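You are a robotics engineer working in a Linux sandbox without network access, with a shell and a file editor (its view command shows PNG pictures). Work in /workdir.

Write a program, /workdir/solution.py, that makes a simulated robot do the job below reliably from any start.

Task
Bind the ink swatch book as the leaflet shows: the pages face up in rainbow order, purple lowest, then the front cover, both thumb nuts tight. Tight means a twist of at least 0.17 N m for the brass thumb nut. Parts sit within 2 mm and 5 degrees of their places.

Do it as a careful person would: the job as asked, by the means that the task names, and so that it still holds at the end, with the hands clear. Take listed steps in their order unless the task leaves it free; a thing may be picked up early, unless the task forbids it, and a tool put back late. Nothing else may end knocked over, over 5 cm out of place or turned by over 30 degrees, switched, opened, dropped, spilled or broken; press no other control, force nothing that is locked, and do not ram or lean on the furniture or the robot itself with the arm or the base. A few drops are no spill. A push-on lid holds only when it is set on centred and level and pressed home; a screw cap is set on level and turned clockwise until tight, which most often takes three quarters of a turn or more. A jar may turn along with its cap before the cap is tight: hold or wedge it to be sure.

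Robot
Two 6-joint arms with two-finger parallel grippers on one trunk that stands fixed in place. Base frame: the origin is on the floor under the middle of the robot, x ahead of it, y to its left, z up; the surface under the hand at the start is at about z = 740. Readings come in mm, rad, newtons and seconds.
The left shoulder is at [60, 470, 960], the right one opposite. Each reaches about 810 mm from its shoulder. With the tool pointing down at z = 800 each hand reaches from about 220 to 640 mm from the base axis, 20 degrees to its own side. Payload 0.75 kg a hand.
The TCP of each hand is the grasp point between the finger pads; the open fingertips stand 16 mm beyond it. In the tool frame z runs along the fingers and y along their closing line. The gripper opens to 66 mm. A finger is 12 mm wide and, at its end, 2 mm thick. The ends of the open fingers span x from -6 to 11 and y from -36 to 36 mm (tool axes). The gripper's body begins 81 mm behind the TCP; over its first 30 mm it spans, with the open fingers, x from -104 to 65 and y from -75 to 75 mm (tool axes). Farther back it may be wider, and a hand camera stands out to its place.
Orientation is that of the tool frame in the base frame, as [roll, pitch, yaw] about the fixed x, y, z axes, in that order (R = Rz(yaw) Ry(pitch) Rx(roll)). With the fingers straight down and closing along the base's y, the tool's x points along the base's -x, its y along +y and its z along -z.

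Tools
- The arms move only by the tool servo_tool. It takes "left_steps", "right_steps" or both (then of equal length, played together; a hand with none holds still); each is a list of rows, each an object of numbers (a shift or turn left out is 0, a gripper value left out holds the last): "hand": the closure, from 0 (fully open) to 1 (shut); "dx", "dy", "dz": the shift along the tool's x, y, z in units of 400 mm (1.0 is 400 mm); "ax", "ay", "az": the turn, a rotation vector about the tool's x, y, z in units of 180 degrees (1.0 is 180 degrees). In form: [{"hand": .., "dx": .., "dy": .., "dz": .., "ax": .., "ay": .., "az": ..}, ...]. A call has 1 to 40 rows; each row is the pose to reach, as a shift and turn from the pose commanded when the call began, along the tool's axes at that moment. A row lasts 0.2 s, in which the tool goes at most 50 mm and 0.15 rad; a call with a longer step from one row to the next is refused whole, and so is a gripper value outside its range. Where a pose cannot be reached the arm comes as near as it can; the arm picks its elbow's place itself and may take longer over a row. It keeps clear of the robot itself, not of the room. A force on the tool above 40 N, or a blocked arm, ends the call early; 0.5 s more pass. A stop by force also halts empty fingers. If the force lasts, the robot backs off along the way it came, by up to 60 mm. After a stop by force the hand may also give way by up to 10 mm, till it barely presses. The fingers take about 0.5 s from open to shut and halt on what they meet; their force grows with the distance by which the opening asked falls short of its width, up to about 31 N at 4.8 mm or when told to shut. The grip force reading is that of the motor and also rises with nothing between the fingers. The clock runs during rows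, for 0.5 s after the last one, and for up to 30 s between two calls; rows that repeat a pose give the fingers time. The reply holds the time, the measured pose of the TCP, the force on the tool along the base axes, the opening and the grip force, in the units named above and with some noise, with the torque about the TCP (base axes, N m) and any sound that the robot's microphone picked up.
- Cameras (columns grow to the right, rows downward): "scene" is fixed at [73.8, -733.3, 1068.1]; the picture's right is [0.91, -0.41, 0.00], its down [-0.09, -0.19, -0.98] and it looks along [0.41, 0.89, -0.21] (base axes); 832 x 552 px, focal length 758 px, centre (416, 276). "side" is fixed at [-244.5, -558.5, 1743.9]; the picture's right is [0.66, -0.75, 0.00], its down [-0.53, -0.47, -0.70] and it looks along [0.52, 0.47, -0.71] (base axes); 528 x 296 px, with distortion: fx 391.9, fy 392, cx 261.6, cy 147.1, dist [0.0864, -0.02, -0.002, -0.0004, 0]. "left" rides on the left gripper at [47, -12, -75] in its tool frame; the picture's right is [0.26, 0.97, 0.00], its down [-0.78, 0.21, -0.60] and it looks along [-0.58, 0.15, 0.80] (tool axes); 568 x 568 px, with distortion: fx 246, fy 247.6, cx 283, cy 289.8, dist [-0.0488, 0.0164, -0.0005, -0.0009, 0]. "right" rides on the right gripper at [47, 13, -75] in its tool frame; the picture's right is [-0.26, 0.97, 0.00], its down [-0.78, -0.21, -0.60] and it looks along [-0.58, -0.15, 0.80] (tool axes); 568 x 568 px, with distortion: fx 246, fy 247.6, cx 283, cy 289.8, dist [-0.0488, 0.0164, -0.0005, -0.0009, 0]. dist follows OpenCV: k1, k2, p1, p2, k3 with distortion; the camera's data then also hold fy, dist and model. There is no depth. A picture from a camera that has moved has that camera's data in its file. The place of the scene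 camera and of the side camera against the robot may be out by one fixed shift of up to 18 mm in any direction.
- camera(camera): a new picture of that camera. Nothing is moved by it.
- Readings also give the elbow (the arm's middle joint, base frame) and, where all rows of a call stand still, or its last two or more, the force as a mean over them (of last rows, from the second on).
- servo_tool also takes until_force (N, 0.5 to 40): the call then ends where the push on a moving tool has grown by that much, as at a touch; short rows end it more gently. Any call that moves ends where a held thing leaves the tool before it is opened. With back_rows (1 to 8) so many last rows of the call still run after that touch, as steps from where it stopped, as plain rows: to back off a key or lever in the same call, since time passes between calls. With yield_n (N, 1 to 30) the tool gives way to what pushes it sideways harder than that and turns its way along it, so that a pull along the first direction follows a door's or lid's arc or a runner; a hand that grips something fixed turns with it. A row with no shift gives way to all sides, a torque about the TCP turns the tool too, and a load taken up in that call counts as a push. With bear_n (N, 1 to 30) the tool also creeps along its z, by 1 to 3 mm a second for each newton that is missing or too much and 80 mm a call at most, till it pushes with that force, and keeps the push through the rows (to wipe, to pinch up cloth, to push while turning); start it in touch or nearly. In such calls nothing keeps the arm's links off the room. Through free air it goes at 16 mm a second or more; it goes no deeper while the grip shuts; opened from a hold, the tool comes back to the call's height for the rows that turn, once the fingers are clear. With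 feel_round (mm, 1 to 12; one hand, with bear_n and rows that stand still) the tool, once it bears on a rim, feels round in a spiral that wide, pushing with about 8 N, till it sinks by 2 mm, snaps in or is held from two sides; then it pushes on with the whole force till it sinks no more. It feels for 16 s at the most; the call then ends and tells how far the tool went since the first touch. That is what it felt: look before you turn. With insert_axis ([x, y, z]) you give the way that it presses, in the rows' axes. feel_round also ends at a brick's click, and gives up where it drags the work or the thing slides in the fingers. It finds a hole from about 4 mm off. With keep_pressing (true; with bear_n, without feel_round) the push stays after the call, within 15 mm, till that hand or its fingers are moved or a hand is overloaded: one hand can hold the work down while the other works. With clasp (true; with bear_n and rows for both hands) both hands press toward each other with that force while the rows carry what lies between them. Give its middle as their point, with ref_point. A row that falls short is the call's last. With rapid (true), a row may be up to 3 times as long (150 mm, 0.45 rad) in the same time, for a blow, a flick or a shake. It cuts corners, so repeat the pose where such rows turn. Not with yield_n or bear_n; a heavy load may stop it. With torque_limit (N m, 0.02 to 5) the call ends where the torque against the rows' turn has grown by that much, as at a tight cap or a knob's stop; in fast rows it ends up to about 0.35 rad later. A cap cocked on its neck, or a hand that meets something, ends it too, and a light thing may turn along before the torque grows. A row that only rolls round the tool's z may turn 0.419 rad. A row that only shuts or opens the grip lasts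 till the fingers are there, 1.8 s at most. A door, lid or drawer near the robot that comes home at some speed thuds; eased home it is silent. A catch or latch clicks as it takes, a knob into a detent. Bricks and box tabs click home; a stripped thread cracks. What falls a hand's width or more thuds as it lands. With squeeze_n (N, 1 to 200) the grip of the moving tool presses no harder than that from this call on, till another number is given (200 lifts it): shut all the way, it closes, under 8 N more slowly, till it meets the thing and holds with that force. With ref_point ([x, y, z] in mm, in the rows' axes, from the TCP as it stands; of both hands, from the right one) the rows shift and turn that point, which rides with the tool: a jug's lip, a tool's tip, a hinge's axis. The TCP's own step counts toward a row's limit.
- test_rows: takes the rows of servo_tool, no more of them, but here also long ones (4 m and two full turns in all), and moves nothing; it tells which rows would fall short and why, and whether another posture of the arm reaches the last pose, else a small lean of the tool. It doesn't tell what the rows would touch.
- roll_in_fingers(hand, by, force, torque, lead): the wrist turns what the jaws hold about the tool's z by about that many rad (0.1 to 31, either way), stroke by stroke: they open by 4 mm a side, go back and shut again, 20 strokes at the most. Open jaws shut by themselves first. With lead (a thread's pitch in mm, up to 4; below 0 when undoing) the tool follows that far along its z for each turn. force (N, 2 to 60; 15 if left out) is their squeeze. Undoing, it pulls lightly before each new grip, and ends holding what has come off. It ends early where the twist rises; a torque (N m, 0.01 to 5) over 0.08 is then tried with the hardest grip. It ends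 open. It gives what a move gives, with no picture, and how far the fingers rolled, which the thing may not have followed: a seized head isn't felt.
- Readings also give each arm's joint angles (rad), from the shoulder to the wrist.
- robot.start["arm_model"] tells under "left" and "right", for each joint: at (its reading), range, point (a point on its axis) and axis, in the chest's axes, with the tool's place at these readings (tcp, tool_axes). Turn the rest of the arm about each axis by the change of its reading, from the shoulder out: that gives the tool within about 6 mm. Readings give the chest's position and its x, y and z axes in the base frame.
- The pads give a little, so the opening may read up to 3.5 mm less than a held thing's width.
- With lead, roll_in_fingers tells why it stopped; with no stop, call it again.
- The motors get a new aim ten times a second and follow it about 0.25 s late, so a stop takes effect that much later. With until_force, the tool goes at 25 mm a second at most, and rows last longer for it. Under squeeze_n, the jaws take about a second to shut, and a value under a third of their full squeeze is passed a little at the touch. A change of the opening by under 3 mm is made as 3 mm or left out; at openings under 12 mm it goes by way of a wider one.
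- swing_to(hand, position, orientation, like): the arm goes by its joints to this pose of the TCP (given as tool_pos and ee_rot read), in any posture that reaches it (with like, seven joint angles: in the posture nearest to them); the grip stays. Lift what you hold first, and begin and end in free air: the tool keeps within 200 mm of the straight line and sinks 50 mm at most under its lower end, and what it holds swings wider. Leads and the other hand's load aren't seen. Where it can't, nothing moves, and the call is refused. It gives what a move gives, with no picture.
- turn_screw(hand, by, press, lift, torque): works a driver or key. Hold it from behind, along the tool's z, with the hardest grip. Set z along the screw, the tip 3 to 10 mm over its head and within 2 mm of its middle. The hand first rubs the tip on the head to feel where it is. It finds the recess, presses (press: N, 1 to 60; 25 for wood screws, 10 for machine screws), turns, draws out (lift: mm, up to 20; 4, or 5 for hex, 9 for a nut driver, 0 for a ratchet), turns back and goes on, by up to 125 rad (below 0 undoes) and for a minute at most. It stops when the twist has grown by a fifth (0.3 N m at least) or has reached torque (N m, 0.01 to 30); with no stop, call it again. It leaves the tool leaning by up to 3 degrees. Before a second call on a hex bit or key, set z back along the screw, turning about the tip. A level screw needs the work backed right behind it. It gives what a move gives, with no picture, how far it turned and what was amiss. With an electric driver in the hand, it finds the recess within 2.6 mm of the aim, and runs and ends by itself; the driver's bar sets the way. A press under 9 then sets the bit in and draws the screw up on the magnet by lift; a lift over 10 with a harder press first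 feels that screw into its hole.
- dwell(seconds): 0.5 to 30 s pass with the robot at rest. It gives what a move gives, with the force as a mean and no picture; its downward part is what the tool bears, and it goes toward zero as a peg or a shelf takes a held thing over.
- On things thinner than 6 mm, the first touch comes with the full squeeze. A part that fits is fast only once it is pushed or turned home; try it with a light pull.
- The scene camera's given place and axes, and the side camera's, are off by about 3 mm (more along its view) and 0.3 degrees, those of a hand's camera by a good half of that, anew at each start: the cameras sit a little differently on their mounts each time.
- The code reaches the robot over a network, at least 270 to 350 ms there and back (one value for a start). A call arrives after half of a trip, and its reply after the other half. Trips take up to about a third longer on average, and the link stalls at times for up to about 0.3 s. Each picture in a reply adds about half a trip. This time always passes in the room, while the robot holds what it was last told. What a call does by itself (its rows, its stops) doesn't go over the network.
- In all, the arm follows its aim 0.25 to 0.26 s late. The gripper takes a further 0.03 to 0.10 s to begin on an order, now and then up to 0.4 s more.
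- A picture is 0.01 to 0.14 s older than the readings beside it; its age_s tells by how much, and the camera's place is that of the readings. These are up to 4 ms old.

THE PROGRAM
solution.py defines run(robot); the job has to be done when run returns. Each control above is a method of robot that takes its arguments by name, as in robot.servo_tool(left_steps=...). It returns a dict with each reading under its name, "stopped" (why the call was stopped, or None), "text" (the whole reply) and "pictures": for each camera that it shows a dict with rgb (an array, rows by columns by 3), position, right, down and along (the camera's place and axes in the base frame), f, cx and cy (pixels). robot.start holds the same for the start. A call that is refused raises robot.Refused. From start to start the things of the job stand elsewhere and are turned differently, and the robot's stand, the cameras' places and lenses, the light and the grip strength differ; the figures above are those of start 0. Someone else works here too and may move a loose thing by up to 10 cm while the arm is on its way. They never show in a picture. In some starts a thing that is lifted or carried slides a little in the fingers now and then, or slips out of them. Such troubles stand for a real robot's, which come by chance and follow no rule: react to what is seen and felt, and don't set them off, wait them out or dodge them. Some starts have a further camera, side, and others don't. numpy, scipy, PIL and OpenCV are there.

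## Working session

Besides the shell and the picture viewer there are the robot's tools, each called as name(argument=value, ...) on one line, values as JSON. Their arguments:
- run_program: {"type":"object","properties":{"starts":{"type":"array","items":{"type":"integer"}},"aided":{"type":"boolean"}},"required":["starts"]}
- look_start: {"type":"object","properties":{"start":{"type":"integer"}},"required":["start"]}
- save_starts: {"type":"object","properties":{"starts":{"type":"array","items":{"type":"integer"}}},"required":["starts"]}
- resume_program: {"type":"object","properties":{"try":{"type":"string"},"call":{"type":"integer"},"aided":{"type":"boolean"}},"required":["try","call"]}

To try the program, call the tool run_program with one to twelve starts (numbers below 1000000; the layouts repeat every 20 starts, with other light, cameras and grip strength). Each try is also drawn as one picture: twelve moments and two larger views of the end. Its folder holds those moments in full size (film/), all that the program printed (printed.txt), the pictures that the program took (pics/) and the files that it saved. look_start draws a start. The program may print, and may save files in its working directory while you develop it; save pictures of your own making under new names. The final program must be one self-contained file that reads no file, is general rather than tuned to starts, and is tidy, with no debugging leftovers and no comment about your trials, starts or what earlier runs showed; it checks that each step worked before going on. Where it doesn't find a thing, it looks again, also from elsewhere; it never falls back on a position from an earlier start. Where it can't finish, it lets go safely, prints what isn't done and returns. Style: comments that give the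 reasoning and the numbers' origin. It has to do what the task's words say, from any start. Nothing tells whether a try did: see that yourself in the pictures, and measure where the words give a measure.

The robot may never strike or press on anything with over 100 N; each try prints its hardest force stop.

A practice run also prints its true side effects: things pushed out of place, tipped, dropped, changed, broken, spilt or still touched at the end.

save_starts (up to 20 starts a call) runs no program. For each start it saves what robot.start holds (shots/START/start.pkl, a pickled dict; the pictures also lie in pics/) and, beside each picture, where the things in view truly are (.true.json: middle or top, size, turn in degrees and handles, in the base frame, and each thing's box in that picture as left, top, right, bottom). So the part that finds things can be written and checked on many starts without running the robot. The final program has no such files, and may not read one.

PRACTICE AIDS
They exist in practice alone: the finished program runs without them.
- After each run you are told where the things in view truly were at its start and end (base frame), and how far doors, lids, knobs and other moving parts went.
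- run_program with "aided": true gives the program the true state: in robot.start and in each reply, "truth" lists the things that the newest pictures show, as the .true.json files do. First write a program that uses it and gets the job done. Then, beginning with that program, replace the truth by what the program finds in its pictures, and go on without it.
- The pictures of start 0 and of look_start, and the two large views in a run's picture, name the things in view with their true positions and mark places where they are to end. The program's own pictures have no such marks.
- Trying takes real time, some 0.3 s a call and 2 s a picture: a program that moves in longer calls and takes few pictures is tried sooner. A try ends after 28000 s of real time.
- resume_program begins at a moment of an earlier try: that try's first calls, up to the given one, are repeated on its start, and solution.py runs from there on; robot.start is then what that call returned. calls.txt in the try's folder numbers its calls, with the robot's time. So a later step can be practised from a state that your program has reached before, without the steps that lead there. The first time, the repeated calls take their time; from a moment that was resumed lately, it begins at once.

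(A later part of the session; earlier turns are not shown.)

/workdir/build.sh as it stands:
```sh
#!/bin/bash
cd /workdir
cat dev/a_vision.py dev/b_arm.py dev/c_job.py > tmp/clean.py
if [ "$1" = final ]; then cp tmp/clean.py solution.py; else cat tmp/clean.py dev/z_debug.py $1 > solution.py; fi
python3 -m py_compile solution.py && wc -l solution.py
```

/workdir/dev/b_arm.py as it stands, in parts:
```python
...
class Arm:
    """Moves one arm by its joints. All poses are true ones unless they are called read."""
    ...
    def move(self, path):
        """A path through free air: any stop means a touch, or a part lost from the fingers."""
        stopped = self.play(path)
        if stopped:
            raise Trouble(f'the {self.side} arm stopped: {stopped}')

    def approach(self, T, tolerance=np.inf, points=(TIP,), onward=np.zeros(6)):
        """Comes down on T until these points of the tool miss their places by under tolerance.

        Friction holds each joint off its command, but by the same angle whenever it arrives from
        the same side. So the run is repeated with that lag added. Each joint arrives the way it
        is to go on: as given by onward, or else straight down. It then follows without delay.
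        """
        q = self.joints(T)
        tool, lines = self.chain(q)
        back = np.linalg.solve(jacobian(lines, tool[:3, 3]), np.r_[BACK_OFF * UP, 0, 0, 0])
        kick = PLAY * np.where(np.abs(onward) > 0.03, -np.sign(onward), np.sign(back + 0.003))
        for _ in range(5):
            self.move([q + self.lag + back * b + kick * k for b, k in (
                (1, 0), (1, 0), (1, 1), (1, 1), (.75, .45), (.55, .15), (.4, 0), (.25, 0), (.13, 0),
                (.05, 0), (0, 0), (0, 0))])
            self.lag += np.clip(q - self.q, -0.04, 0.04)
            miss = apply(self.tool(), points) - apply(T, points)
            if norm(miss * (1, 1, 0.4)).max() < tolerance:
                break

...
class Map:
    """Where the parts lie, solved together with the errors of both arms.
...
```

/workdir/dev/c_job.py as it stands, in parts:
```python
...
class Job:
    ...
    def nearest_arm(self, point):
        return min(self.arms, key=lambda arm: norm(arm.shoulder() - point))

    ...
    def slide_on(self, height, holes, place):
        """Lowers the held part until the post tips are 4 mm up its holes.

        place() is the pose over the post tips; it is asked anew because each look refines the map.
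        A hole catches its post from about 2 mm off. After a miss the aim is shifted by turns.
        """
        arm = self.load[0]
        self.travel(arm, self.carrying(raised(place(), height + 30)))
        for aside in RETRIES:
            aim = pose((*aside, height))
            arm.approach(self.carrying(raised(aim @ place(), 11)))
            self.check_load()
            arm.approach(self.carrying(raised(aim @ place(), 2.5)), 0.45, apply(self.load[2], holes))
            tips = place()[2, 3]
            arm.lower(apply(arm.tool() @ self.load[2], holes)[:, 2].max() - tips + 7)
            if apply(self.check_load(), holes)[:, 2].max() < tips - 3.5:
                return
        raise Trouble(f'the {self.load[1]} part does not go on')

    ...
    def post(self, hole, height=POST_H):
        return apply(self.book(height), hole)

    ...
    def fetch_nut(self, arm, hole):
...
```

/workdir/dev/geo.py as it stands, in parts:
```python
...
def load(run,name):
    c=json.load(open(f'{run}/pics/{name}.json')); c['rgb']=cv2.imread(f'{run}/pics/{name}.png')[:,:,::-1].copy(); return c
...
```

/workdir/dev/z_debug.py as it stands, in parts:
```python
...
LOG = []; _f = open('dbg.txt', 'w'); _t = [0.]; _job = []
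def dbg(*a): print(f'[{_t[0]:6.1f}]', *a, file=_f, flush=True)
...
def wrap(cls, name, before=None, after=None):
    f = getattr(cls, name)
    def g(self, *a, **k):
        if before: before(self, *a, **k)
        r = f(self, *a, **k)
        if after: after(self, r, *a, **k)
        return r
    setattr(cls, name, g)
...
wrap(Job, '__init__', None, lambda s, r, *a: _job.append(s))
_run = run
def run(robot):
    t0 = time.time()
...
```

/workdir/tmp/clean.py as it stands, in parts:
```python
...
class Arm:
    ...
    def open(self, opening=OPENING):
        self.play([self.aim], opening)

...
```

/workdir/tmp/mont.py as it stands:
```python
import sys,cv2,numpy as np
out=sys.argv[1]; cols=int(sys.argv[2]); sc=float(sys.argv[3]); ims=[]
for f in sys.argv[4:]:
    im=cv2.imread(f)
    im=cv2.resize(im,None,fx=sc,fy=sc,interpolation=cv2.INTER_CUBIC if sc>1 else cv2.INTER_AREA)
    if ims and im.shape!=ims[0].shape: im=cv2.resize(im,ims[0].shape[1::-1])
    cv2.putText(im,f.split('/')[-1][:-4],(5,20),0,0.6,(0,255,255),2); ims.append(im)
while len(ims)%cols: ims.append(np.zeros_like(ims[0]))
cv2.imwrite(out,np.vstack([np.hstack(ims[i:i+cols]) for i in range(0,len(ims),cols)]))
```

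```bash
cd /workdir/runs/008_start1/pics && ls | tr '\n' ' ' | head -c 1500; cd /workdir; python3 tmp/mont.py tmp/a.png 3 1 runs/008_start1/pics/{202,229,339,342,368,428}_left.png; awk -F'[][]' '$2>720 && $2<975' runs/008_start1/dbg.txt | grep -e 'open went' -e 'shut went' -e stroke | cut -c1-260
```

```text
000_left.json 000_left.png 000_right.json 000_right.png 000_scene.json 000_scene.png 000_side.json 000_side.png 005_left.json 005_left.png 009_left.json 009_left.png 012_left.json 012_left.png 018_left.json 018_left.png 029_left.json 029_left.png 034_left.json 034_left.png 039_left.json 039_left.png 045_left.json 045_left.png 050_left.json 050_left.png 058_left.json 058_left.png 063_left.json 063_left.png 068_left.json 068_left.png 074_left.json 074_left.png 079_left.json 079_left.png 087_left.json 087_left.png 092_left.json 092_left.png 102_left.json 102_left.png 108_left.json 108_left.png 113_left.json 113_left.png 120_left.json 120_left.png 124_left.json 124_left.png 134_left.json 134_left.png 140_left.json 140_left.png 145_right.json 145_right.png 148_right.json 148_right.png 153_right.json 153_right.png 161_right.json 161_right.png 165_right.json 165_right.png 171_right.json 171_right.png 176_right.json 176_right.png 182_left.json 182_left.png 189_left.json 189_left.png 193_left.json 193_left.png 200_left.json 200_left.png 205_left.json 205_left.png 210_left.json 210_left.png 219_left.json 219_left.png 223_left.json 223_left.png 232_left.json 232_left.png 237_left.json 237_left.png 240_left.json 240_left.png 244_left.json 244_left.png 248_left.json 248_left.png 255_left.json 255_left.png 259_left.json 259_left.png 265_left.json 265_left.png 270_left.json 270_left.png 389_left.json 389_left.png 392_left.json 392_left.png 396_left.json 396_left.png 400_left.json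 400_left.p[ 726.4]   shut went [-0.58  1.01 -2.11  0.11  0.13 -0.03] #327 F [1.6, -0.9, 4.1] M [-0.02, 0.11, 0.02] w 24.0 g 9.8
[ 734.9]   stroke None [449.83 191.63 811.98] q-aim [-23.32  -4.53  -5.72 -11.72   9.01   8.3 ] #329 F [3.7, 6.8, 5.4] M [0.08, 0.1, 0.07] w 9.2 g 12.3
[ 736.1]   open went [ -6.65 -10.93   0.05  -0.78  -0.    -1.22] #330 F [-0.9, 0.3, 1.0] M [-0.01, -0.04, 0.02] w 40.0 g 0.1
[ 748.2]   shut went [-1.19  0.59 -2.41  0.04  0.46 -0.14] #334 F [-0.2, -0.7, 4.6] M [0.04, 0.05, -0.01] w 24.4 g 9.6
[ 752.2]   stroke stopped in row 11 (left hand): the torque grew by the amount asked; the commanded pose is now the measured one [441.37 181.57 811.98] q-aim [0. 0. 0. 0. 0. 0.] #335 F [-3.5, 2.1, -1.0] M [0.01, -0.06, -0.06] w 22.4 g 8.5
[ 753.6]   open went [-0.4  -0.04 -0.47  0.02 -0.13  0.66] #336 F [-1.6, 1.2, -0.4] M [-0.02, -0.11, -0.01] w 40.4 g 0.1
[ 779.4]   shut went [-0.01  0.52 -1.19 -0.05  0.38  0.01] #352 F [0.0, 1.0, 6.2] M [0.03, -0.04, -0.04] w 24.0 g 10.1
[ 802.7]   open went [-0.07  0.01 -2.22  0.13  0.15  0.35] #365 F [-0.9, 0.4, 1.8] M [0.04, 0.0, -0.04] w 39.6 g 0.0
[ 825.7]   shut went [-0.12  0.01 -1.53 -0.11  0.07 -0.13] #374 F [1.1, -1.2, 6.3] M [0.06, 0.07, -0.05] w 23.2 g 9.9
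[ 832.0]   stroke None [443.06  99.66 812.83] q-aim [ -2.69 -11.13  -4.2   -2.49  -1.87  21.19] #376 F [-0.6, 0.2, 3.4] M [0.0, 0.01, 0.02] w 22.8 g 9.5
[ 833.2]   open went [ 0.32  0.46 -0.14  0.09 -0.18 -0.29] #377 F [0.5, 0.1, 0.8] M [0.03, 0.02, 0.05] w 39.6 g 0.0
[ 842.1]   shut went [-0.21  1.57 -2.18 -0.07  0.31 -0.09] #380 F [-0.8, 0.0, 5.4] M [-0.02, 0.02, 0.02] w 24.0 g 9.3
[ 848.9]   stroke None [442.58  98.91 810.25] q-aim [ 0.59 -2.35 -9.76 -8.08 -2.94 28.78] #382 F [0.0, -0.6, 4.0] M [-0.03, -0.04, 0.06] w 23.6 g 10.0
[ 850.1]   open went [ 0.49  0.94 -0.02 -0.03  0.1  -0.57] #383 F [0.2, 0.8, -0.4] M [-0.04, -0.05, 0.0] w 39.6 g 0.1
[ 859.0]   shut went [-0.26 -0.66 -1.1  -0.34  0.17 -0.01] #386 F [1.1, -1.1, 4.0] M [0.11, 0.18, 0.01] w 24.4 g 9.7
[ 865.9]   stroke None [443.72  99.75 813.13] q-aim [ -2.7  -12.28  -3.2   -5.45  -4.76  22.19] #388 F [1.3, -0.4, 3.3] M [0.03, 0.07, 0.04] w 24.4 g 9.6
[ 867.1]   open went [-0.31 -0.18 -0.23 -0.04  0.1  -0.63] #389 F [-1.4, 0.7, 0.5] M [-0.01, -0.05, 0.01] w 40.4 g 0.0
[ 876.0]   shut went [ 0.06  0.26 -1.89 -0.26  0.23  0.15] #392 F [1.2, -1.5, 9.0] M [0.05, 0.11, -0.03] w 22.8 g 10.0
[ 882.3]   stroke None [444.13  99.34 810.93] q-aim [ -2.56  -4.04 -11.75  -6.01  -1.77  24.01] #394 F [3.3, -2.7, 2.9] M [0.0, -0.01, 0.05] w 22.8 g 9.5
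[ 883.5]   open went [-0.3   0.01 -0.12 -0.    0.06 -0.51] #395 F [1.4, -0.8, 0.0] M [-0.07, -0.1, 0.04] w 39.6 g 0.1
[ 892.4]   shut went [-0.53  0.2  -0.84 -0.19  0.43  0.05] #398 F [-1.8, 0.8, 5.7] M [0.06, 0.11, 0.01] w 24.0 g 9.9
[ 899.2]   stroke None [439.59  96.   812.61] q-aim [ 5.21 -8.24 -8.14  1.08  0.48 21.44] #400 F [-1.8, -0.2, 5.5] M [0.05, 0.01, 0.02] w 23.6 g 9.3
[ 900.5]   open went [ 2.22  2.19 -0.31  0.1  -0.17 -0.23] #401 F [-0.7, 0.0, 0.4] M [-0.01, 0.01, -0.03] w 39.6 g 0.0
[ 916.0]   shut went [ 0.33 -0.15 -1.7  -0.43  0.18  0.1 ] #406 F [1.6, -1.5, 7.1] M [0.11, 0.11, -0.02] w 24.4 g 10.1
[ 922.4]   stroke None [445.25 101.35 810.58] q-aim [-5.86 -5.06 -6.77 -7.58 -6.61 20.91] #408 F [3.3, -1.7, 6.8] M [0.09, 0.12, 0.01] w 22.8 g 9.4
[ 923.6]   open went [-1.57 -0.07 -0.05  0.19  0.24 -0.29] #409 F [-1.3, 1.6, -0.3] M [-0.07, -0.09, -0.01] w 39.6 g 0.0
[ 938.8]   shut went [-0.35  0.8  -1.88  0.24  0.06 -0.02] #414 F [-1.6, 1.0, 3.4] M [-0.05, 0.0, 0.03] w 24.0 g 9.7
[ 946.2]   stroke None [437.21  94.08 811.67] q-aim [  9.09  -3.12 -12.72   8.92   4.61  26.1 ] #416 F [-4.0, -1.2, 8.2] M [-0.13, -0.01, 0.16] w 24.0 g 11.1
[ 947.5]   open went [ 4.67  4.78  0.13  0.38 -0.4  -0.44] #417 F [1.1, -0.6, 0.6] M [0.04, 0.11, 0.04] w 40.0 g 0.1
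[ 970.4]   shut went [-0.33  1.54 -3.42  0.32  0.26 -0.09] #424 F [-1.0, 1.3, 0.8] M [0.03, 0.02, 0.04] w 0.0 g 13.2
[ 971.8]   open went [-0.22 -0.28 -0.24 -0.1   0.07  0.34] #425 F [-0.9, -0.7, 0.7] M [-0.03, 0.03, 0.01] w 65.6 g 0.1[ WARN:0@0.008] global loadsave.cpp:275 findDecoder imread_('runs/008_start1/pics/202_left.png'): can't open/read file: check file path/integrity
Traceback (most recent call last):
  File "/workdir/tmp/mont.py", line 5, in <module>
    im=cv2.resize(im,None,fx=sc,fy=sc,interpolation=cv2.INTER_CUBIC if sc>1 else cv2.INTER_AREA)
cv2.error: OpenCV(4.12.0) /io/opencv/modules/imgproc/src/resize.cpp:4208: error: (-215:Assertion failed) !ssize.empty() in function 'resize'
```

View /workdir/tmp/a.png

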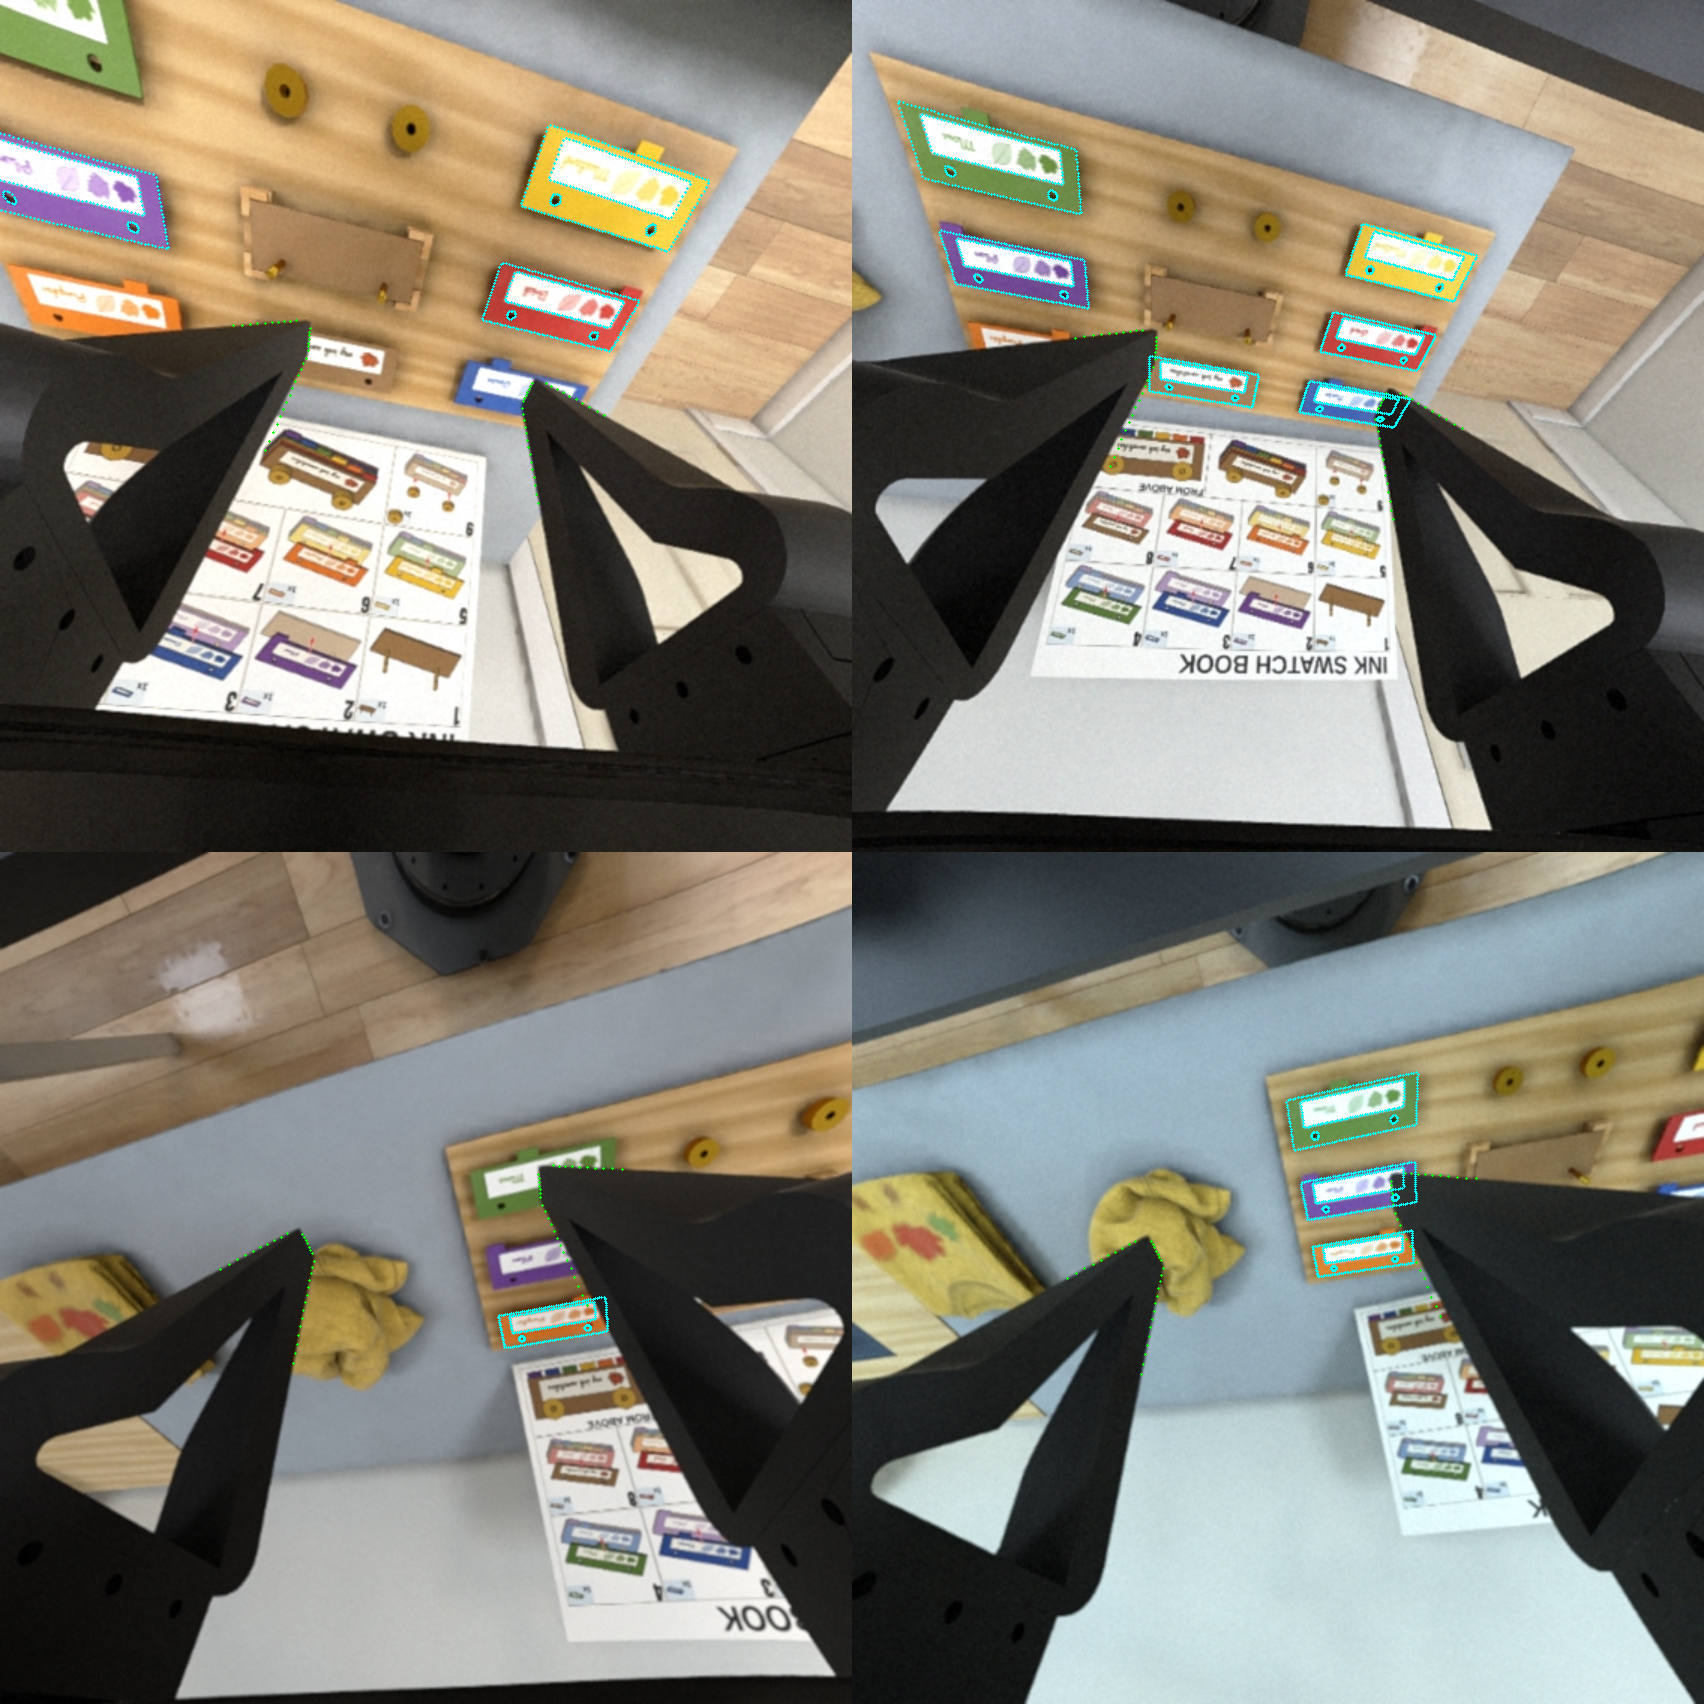

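```bash
cd /workdir && cat > tmp/pics.py <<'EOF'
import sys,glob,re,subprocess
def files(run):
    d=glob.glob(f'runs/{run}_*')[0]
    calls=[int(m.group(1)) for m in re.finditer(r'#(\d+) picture',open(d+'/dbg.txt').read())]
    fs=sorted((f for f in glob.glob(d+'/pics/*.png') if not f.split('/')[-1].startswith('000')),key=lambda f:int(f.split('/')[-1].split('_')[0]))
    return dict(zip(calls,fs[len(fs)-len(calls):]))
if __name__=='__main__':
    # run cols half calls...
    import cv2,numpy as np
    m=files(sys.argv[1]); cols=int(sys.argv[2]); h=int(sys.argv[3]); ims=[]; S=min(568,1500//cols)
    for c in sys.argv[4:]:
        im=cv2.imread(m[int(c)])
        if im.shape[0]==568: im=im[284-h:284+h,284-h:284+h]
        im=cv2.resize(im,(S,S),interpolation=cv2.INTER_CUBIC); cv2.putText(im,c,(5,20),0,.6,(0,255,255),2); ims.append(im)
    while len(ims)%cols: ims.append(ims[0]*0)
    cv2.imwrite('tmp/a.png',np.vstack([np.hstack(ims[i:i+cols]) for i in range(0,len(ims),cols)]))
EOF
python3 tmp/pics.py 008 3 230 202 229 339 342 368 428
```

```text
(no output)
```

View /workdir/tmp/a.png

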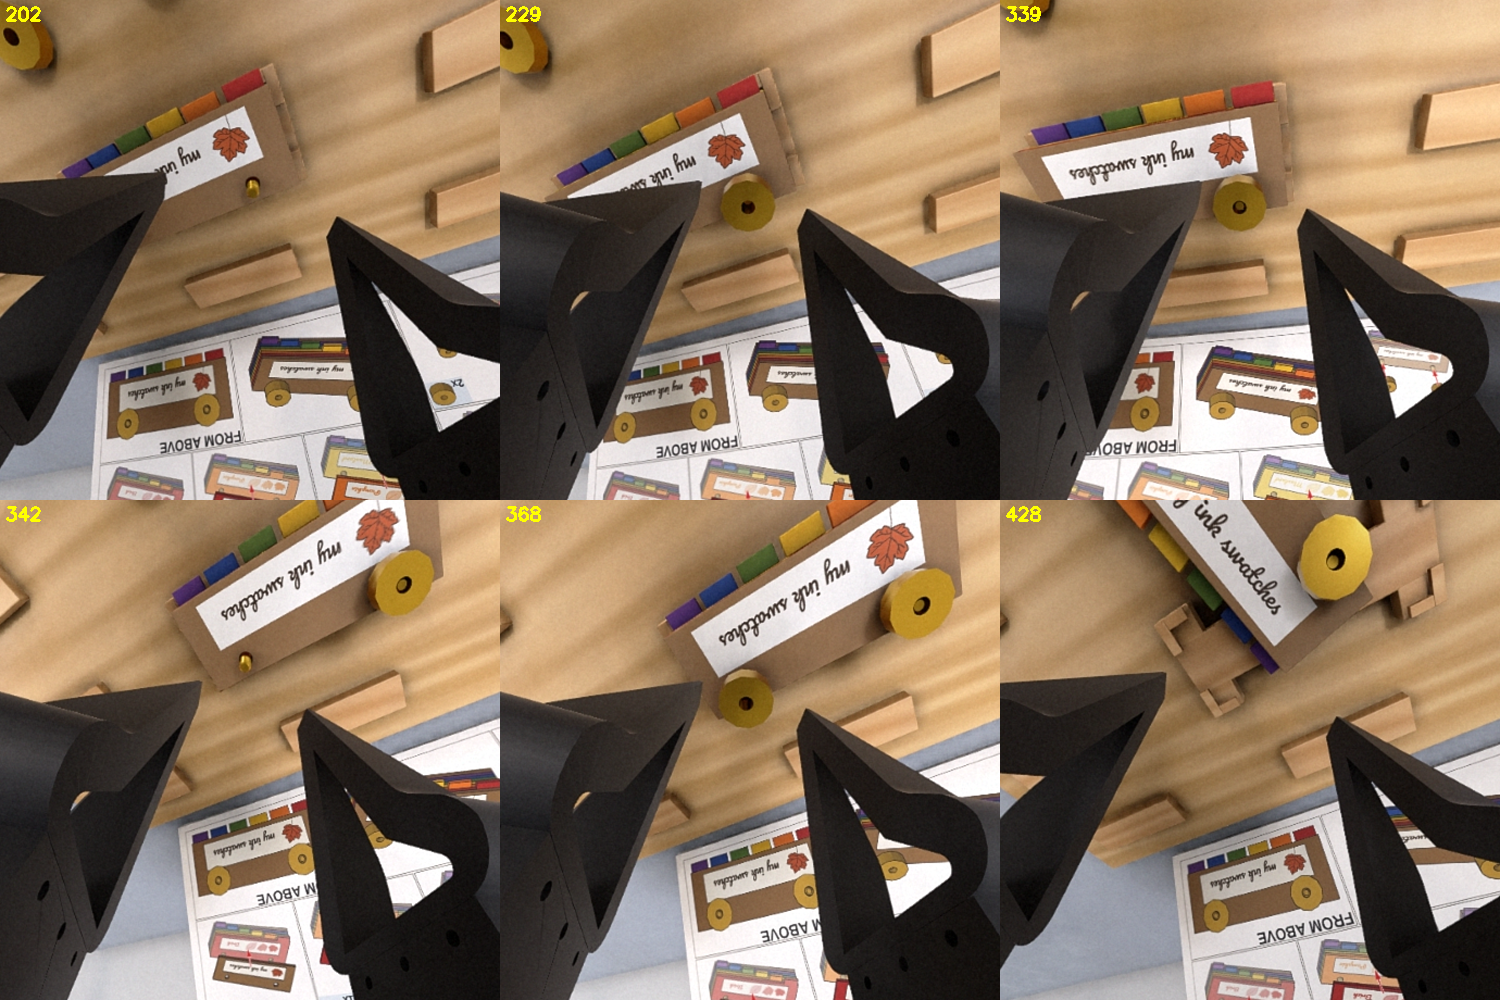

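```bash
cd /workdir && python3 - <<'EOF'
s=open('dev/z_debug.py').read()
s=s.replace("_run = run\n",'''from types import SimpleNamespace as NS
def checkpoint(j):
    ix = j.arms.index
    st = dict(arms=[{k: v for k, v in a.__dict__.items() if k not in ('robot', 'first')} for a in j.arms],
              map={**{k: v for k, v in j.map.__dict__.items() if k != 'arms'},
                   'sightings': [(ix(a), q, {n: (i, NS(T=f.T, cov=f.cov)) for n, (i, f) in e.items()}) for a, q, e in j.map.sightings]},
              job={k: ({ix(a) for a in v} if k in ('out', 'briefed') else v) for k, v in j.__dict__.items() if k not in ('arms', 'map', 'load')})
    n = LOG[-1][0] if LOG else 0
    pickle.dump(st, open(f'state{n}.pkl', 'wb')); dbg('CHECKPOINT', n)
def restore(robot, run, n):
    import glob
    st = pickle.load(open(glob.glob(f'/workdir/runs/{run}_*/state{n}.pkl')[0], 'rb')); j = Job.__new__(Job); j.arms = []; robot.n = n
    for d in st['arms']:
        a = Arm.__new__(Arm); a.__dict__.update(d, robot=robot); j.arms.append(a)
    j.map = Map.__new__(Map); j.map.__dict__.update(st['map'], arms=j.arms)
    j.map.sightings = [(j.arms[a], q, e) for a, q, e in j.map.sightings]
    j.__dict__.update({k: ({j.arms[a] for a in v} if k in ('out', 'briefed') else v) for k, v in st['job'].items()}, load=None)
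    _job.append(j); return j
wrap(Job, 'bind', lambda s, n: n in s.map.index and checkpoint(s))
wrap(Job, 'fasten', lambda s, h: checkpoint(s))
_run = run
''')
open('dev/z_debug.py','w').write(s)
s=open('dev/b_arm.py').read()
s=s.replace('''        for _ in range(5):
            self.move([q + self.lag''','''        for gain in (1., .7, .6, .5, .5):  # later runs differ mostly by chance
            self.move([q + self.lag''').replace("self.lag += np.clip(q - self.q, -0.04, 0.04)","self.lag += gain * np.clip(q - self.q, -0.04, 0.04)")
open('dev/b_arm.py','w').write(s)
s=open('dev/c_job.py').read()
s=s.replace("2.5)), 0.45, apply","2.5)), 0.55, apply")
open('dev/c_job.py','w').write(s)
EOF
cat > dev/x1.py <<'EOF'
def _stop(self, arm, hole): raise SystemExit
def _fasten(self, hole):
    checkpoint(self)
    arm = self.nearest_arm(self.post(hole)); self.fetch_nut(arm, hole); checkpoint(self); return True
Job.fasten = _fasten
EOF
./build.sh dev/x1.py
```

```text
1223 solution.py
```

run_program(starts=[1,7])

```text
start 1: the program ran to its end; ended at 1288 s after 615 calls; force stops 0; side effects: none; picture: runs/009_start1/film.png
truly, at the start (base frame, mm): purple swatch page middle [416.0, -55.0, 761.0], turned -90.0 degrees; blue swatch page middle [504.0, 325.0, 761.0], turned -90.0 degrees; green swatch page middle [328.0, -55.0, 761.0], turned -90.0 degrees; yellow swatch page middle [328.0, 325.0, 761.0], turned -90.0 degrees; orange swatch page middle [504.0, -55.0, 761.0], turned -90.0 degrees; red swatch page middle [416.0, 325.0, 761.0], turned -90.0 degrees; front cover middle [512.0, 135.0, 761.0], turned -90.0 degrees; brass thumb nut middle [332.0, 175.0, 757.0], turned -90.0 degrees; brass thumb nut middle [332.0, 95.0, 757.0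], turned -90.0 degrees; back cover with posts middle [420.0, 135.0, 780.0], turned -90.0 degrees; leaf-stamped t-shirt middle [448.0, -306.0, 770.0], its own corners (two of the hem, then the upper outer ends) [[467.0, -258.0, 742.0], [462.0, -323.0, 741.0], [465.0, -390.0, 741.0], [409.0, -244.0, 741.0]], the middle of its top edge [437.0, -359.0, 767.0], 21% lying open; swatch book board middle [420.0, 135.0, 753.0], turned -90.0 degrees; leaflet middle [676.0, 138.0, 873.0], turned -92.0 degrees
truly, at the end (base frame, mm): purple swatch page middle [409.0, 114.0, 770.0], turned -98.0 degrees; blue swatch page middle [409.0, 114.0, 773.0], turned -98.0 degrees; green swatch page middle [409.0, 114.0, 776.0], turned -98.0 degrees; yellow swatch page middle [410.0, 114.0, 779.0], turned -98.0 degrees; orange swatch page middle [404.0, 140.0, 781.0], turned -75.0 degrees; red swatch page middle [416.0, 325.0, 761.0], turned -90.0 degrees; front cover middle [511.0, 135.0, 761.0], turned -90.0 degrees; brass thumb nut middle [332.0, 175.0, 757.0], turned -90.0 degrees; brass thumb nut middle [331.0, 95.0, 757.0], turned -90.0 degrees; leaf-stamped t-shirt middle [448.0, -306.0, 770.0], its own corners (two of the hem, then the upper outer ends) [[467.0, -258.0, 742.0], [462.0, -323.0, 741.0], [465.0, -390.0, 741.0], [409.0, -244.0, 741.0]], the middle of its top edge [437.0, -359.0, 767.0], 21% lying open; folded yellow t-shirt middle [400.0, -615.0, 771.0], turned -89.0 degrees; folded yellow t-shirt middle [410.0, -610.0, 750.0], turned -91.0 degrees; swatch book board middle [419.0, 135.0, 753.0], turned -90.0 degrees; back cover with posts middle [414.0, 114.0, 782.0], turned -98.0 degrees; leaflet middle [676.0, 138.0, 873.0], turned -92.0 degrees
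Done: the purple page
Done: the blue page
Done: the green page
Trying again: the yellow part cannot be made out in the fingers
Done: the yellow page
Trying again: the orange part cannot be made out in the fingers
Could not lay the part back: the right arm stopped: stopped in row 3 (right hand): the held thing left the tool; the commanded pose is now the measured one
Trying again: the orange part does not go on
Trying again: the orange part does not go on
Trying again: the orange part does not go on
Trying again: the orange part does not go on
Trying again: the grip on the orange part reads 66.0 mm
Trying again: the grip on the orange part reads 65.6 mm
Giving up on the orange page: it failed again and again. Not done: the orange page, the red page, the cover, one nut, the other nut

start 7: the program ran to its end; ended at 82 s after 43 calls; force stops 0; side effects: none; picture: runs/009_start7/film.png
truly, at the start (base frame, mm): purple swatch page middle [516.0, -105.0, 761.0], turned -90.0 degrees; blue swatch page middle [604.0, 275.0, 761.0], turned -90.0 degrees; green swatch page middle [428.0, -105.0, 761.0], turned -90.0 degrees; yellow swatch page middle [428.0, 275.0, 761.0], turned -90.0 degrees; orange swatch page middle [604.0, -105.0, 761.0], turned -90.0 degrees; red swatch page middle [516.0, 275.0, 761.0], turned -90.0 degrees; front cover middle [612.0, 85.0, 761.0], turned -90.0 degrees; brass thumb nut middle [412.0, 139.0, 757.0], turned 38.0 degrees; brass thumb nut middle [421.0, 57.0, 757.0], turned 71.0 degrees; back cover with posts middle [520.0, 85.0, 780.0], turned -90.0 degrees; swatch book board middle [520.0, 85.0, 753.0], turned -90.0 degrees; leaf-stamped t-shirt middle [548.0, -356.0, 770.0], its own corners (two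 of the hem, then the upper outer ends) [[567.0, -307.0, 742.0], [562.0, -373.0, 741.0], [565.0, -440.0, 741.0], [509.0, -293.0, 741.0]], the middle of its top edge [537.0, -409.0, 767.0], 21% lying open
truly, at the end (base frame, mm): purple swatch page middle [516.0, -105.0, 761.0], turned -90.0 degrees; blue swatch page middle [604.0, 275.0, 761.0], turned -90.0 degrees; green swatch page middle [428.0, -105.0, 761.0], turned -90.0 degrees; yellow swatch page middle [428.0, 275.0, 761.0], turned -90.0 degrees; orange swatch page middle [604.0, -105.0, 761.0], turned -90.0 degrees; red swatch page middle [516.0, 275.0, 761.0], turned -90.0 degrees; front cover middle [612.0, 85.0, 761.0], turned -90.0 degrees; brass thumb nut middle [412.0, 139.0, 757.0], turned 38.0 degrees; brass thumb nut middle [421.0, 57.0, 757.0], turned 71.0 degrees; leaf-stamped t-shirt middle [548.0, -356.0, 770.0], its own corners (two of the hem, then the upper outer ends) [[567.0, -307.0, 742.0], [562.0, -373.0, 741.0], [565.0, -440.0, 741.0], [509.0, -293.0, 741.0]], the middle of its top edge [537.0, -409.0, 767.0], 21% lying open; folded yellow t-shirt middle [500.0, -664.0, 771.0], turned -89.0 degrees; folded yellow t-shirt middle [510.0, -660.0, 750.0], turned -91.0 degrees; back cover with posts middle [520.0, 85.0, 780.0], turned -90.0 degrees; swatch book board middle [520.0, 85.0, 753.0], turned -90.0 degrees
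Trying again: the grip on the purple part reads 65.5 mm
Trying again: the purple page is out of reach
Trying again: the purple page is out of reach
Trying again: the purple page is out of reach
Trying again: the purple page is out of reach
Trying again: the purple page is out of reach
Trying again: the purple page is out of reach
Trying again: the purple page is out of reach
Giving up on the purple page: it failed again and again. Not done: the purple page, the blue page, the green page, the yellow page, the orange page, the red page, the cover, one nut, the other nut
```

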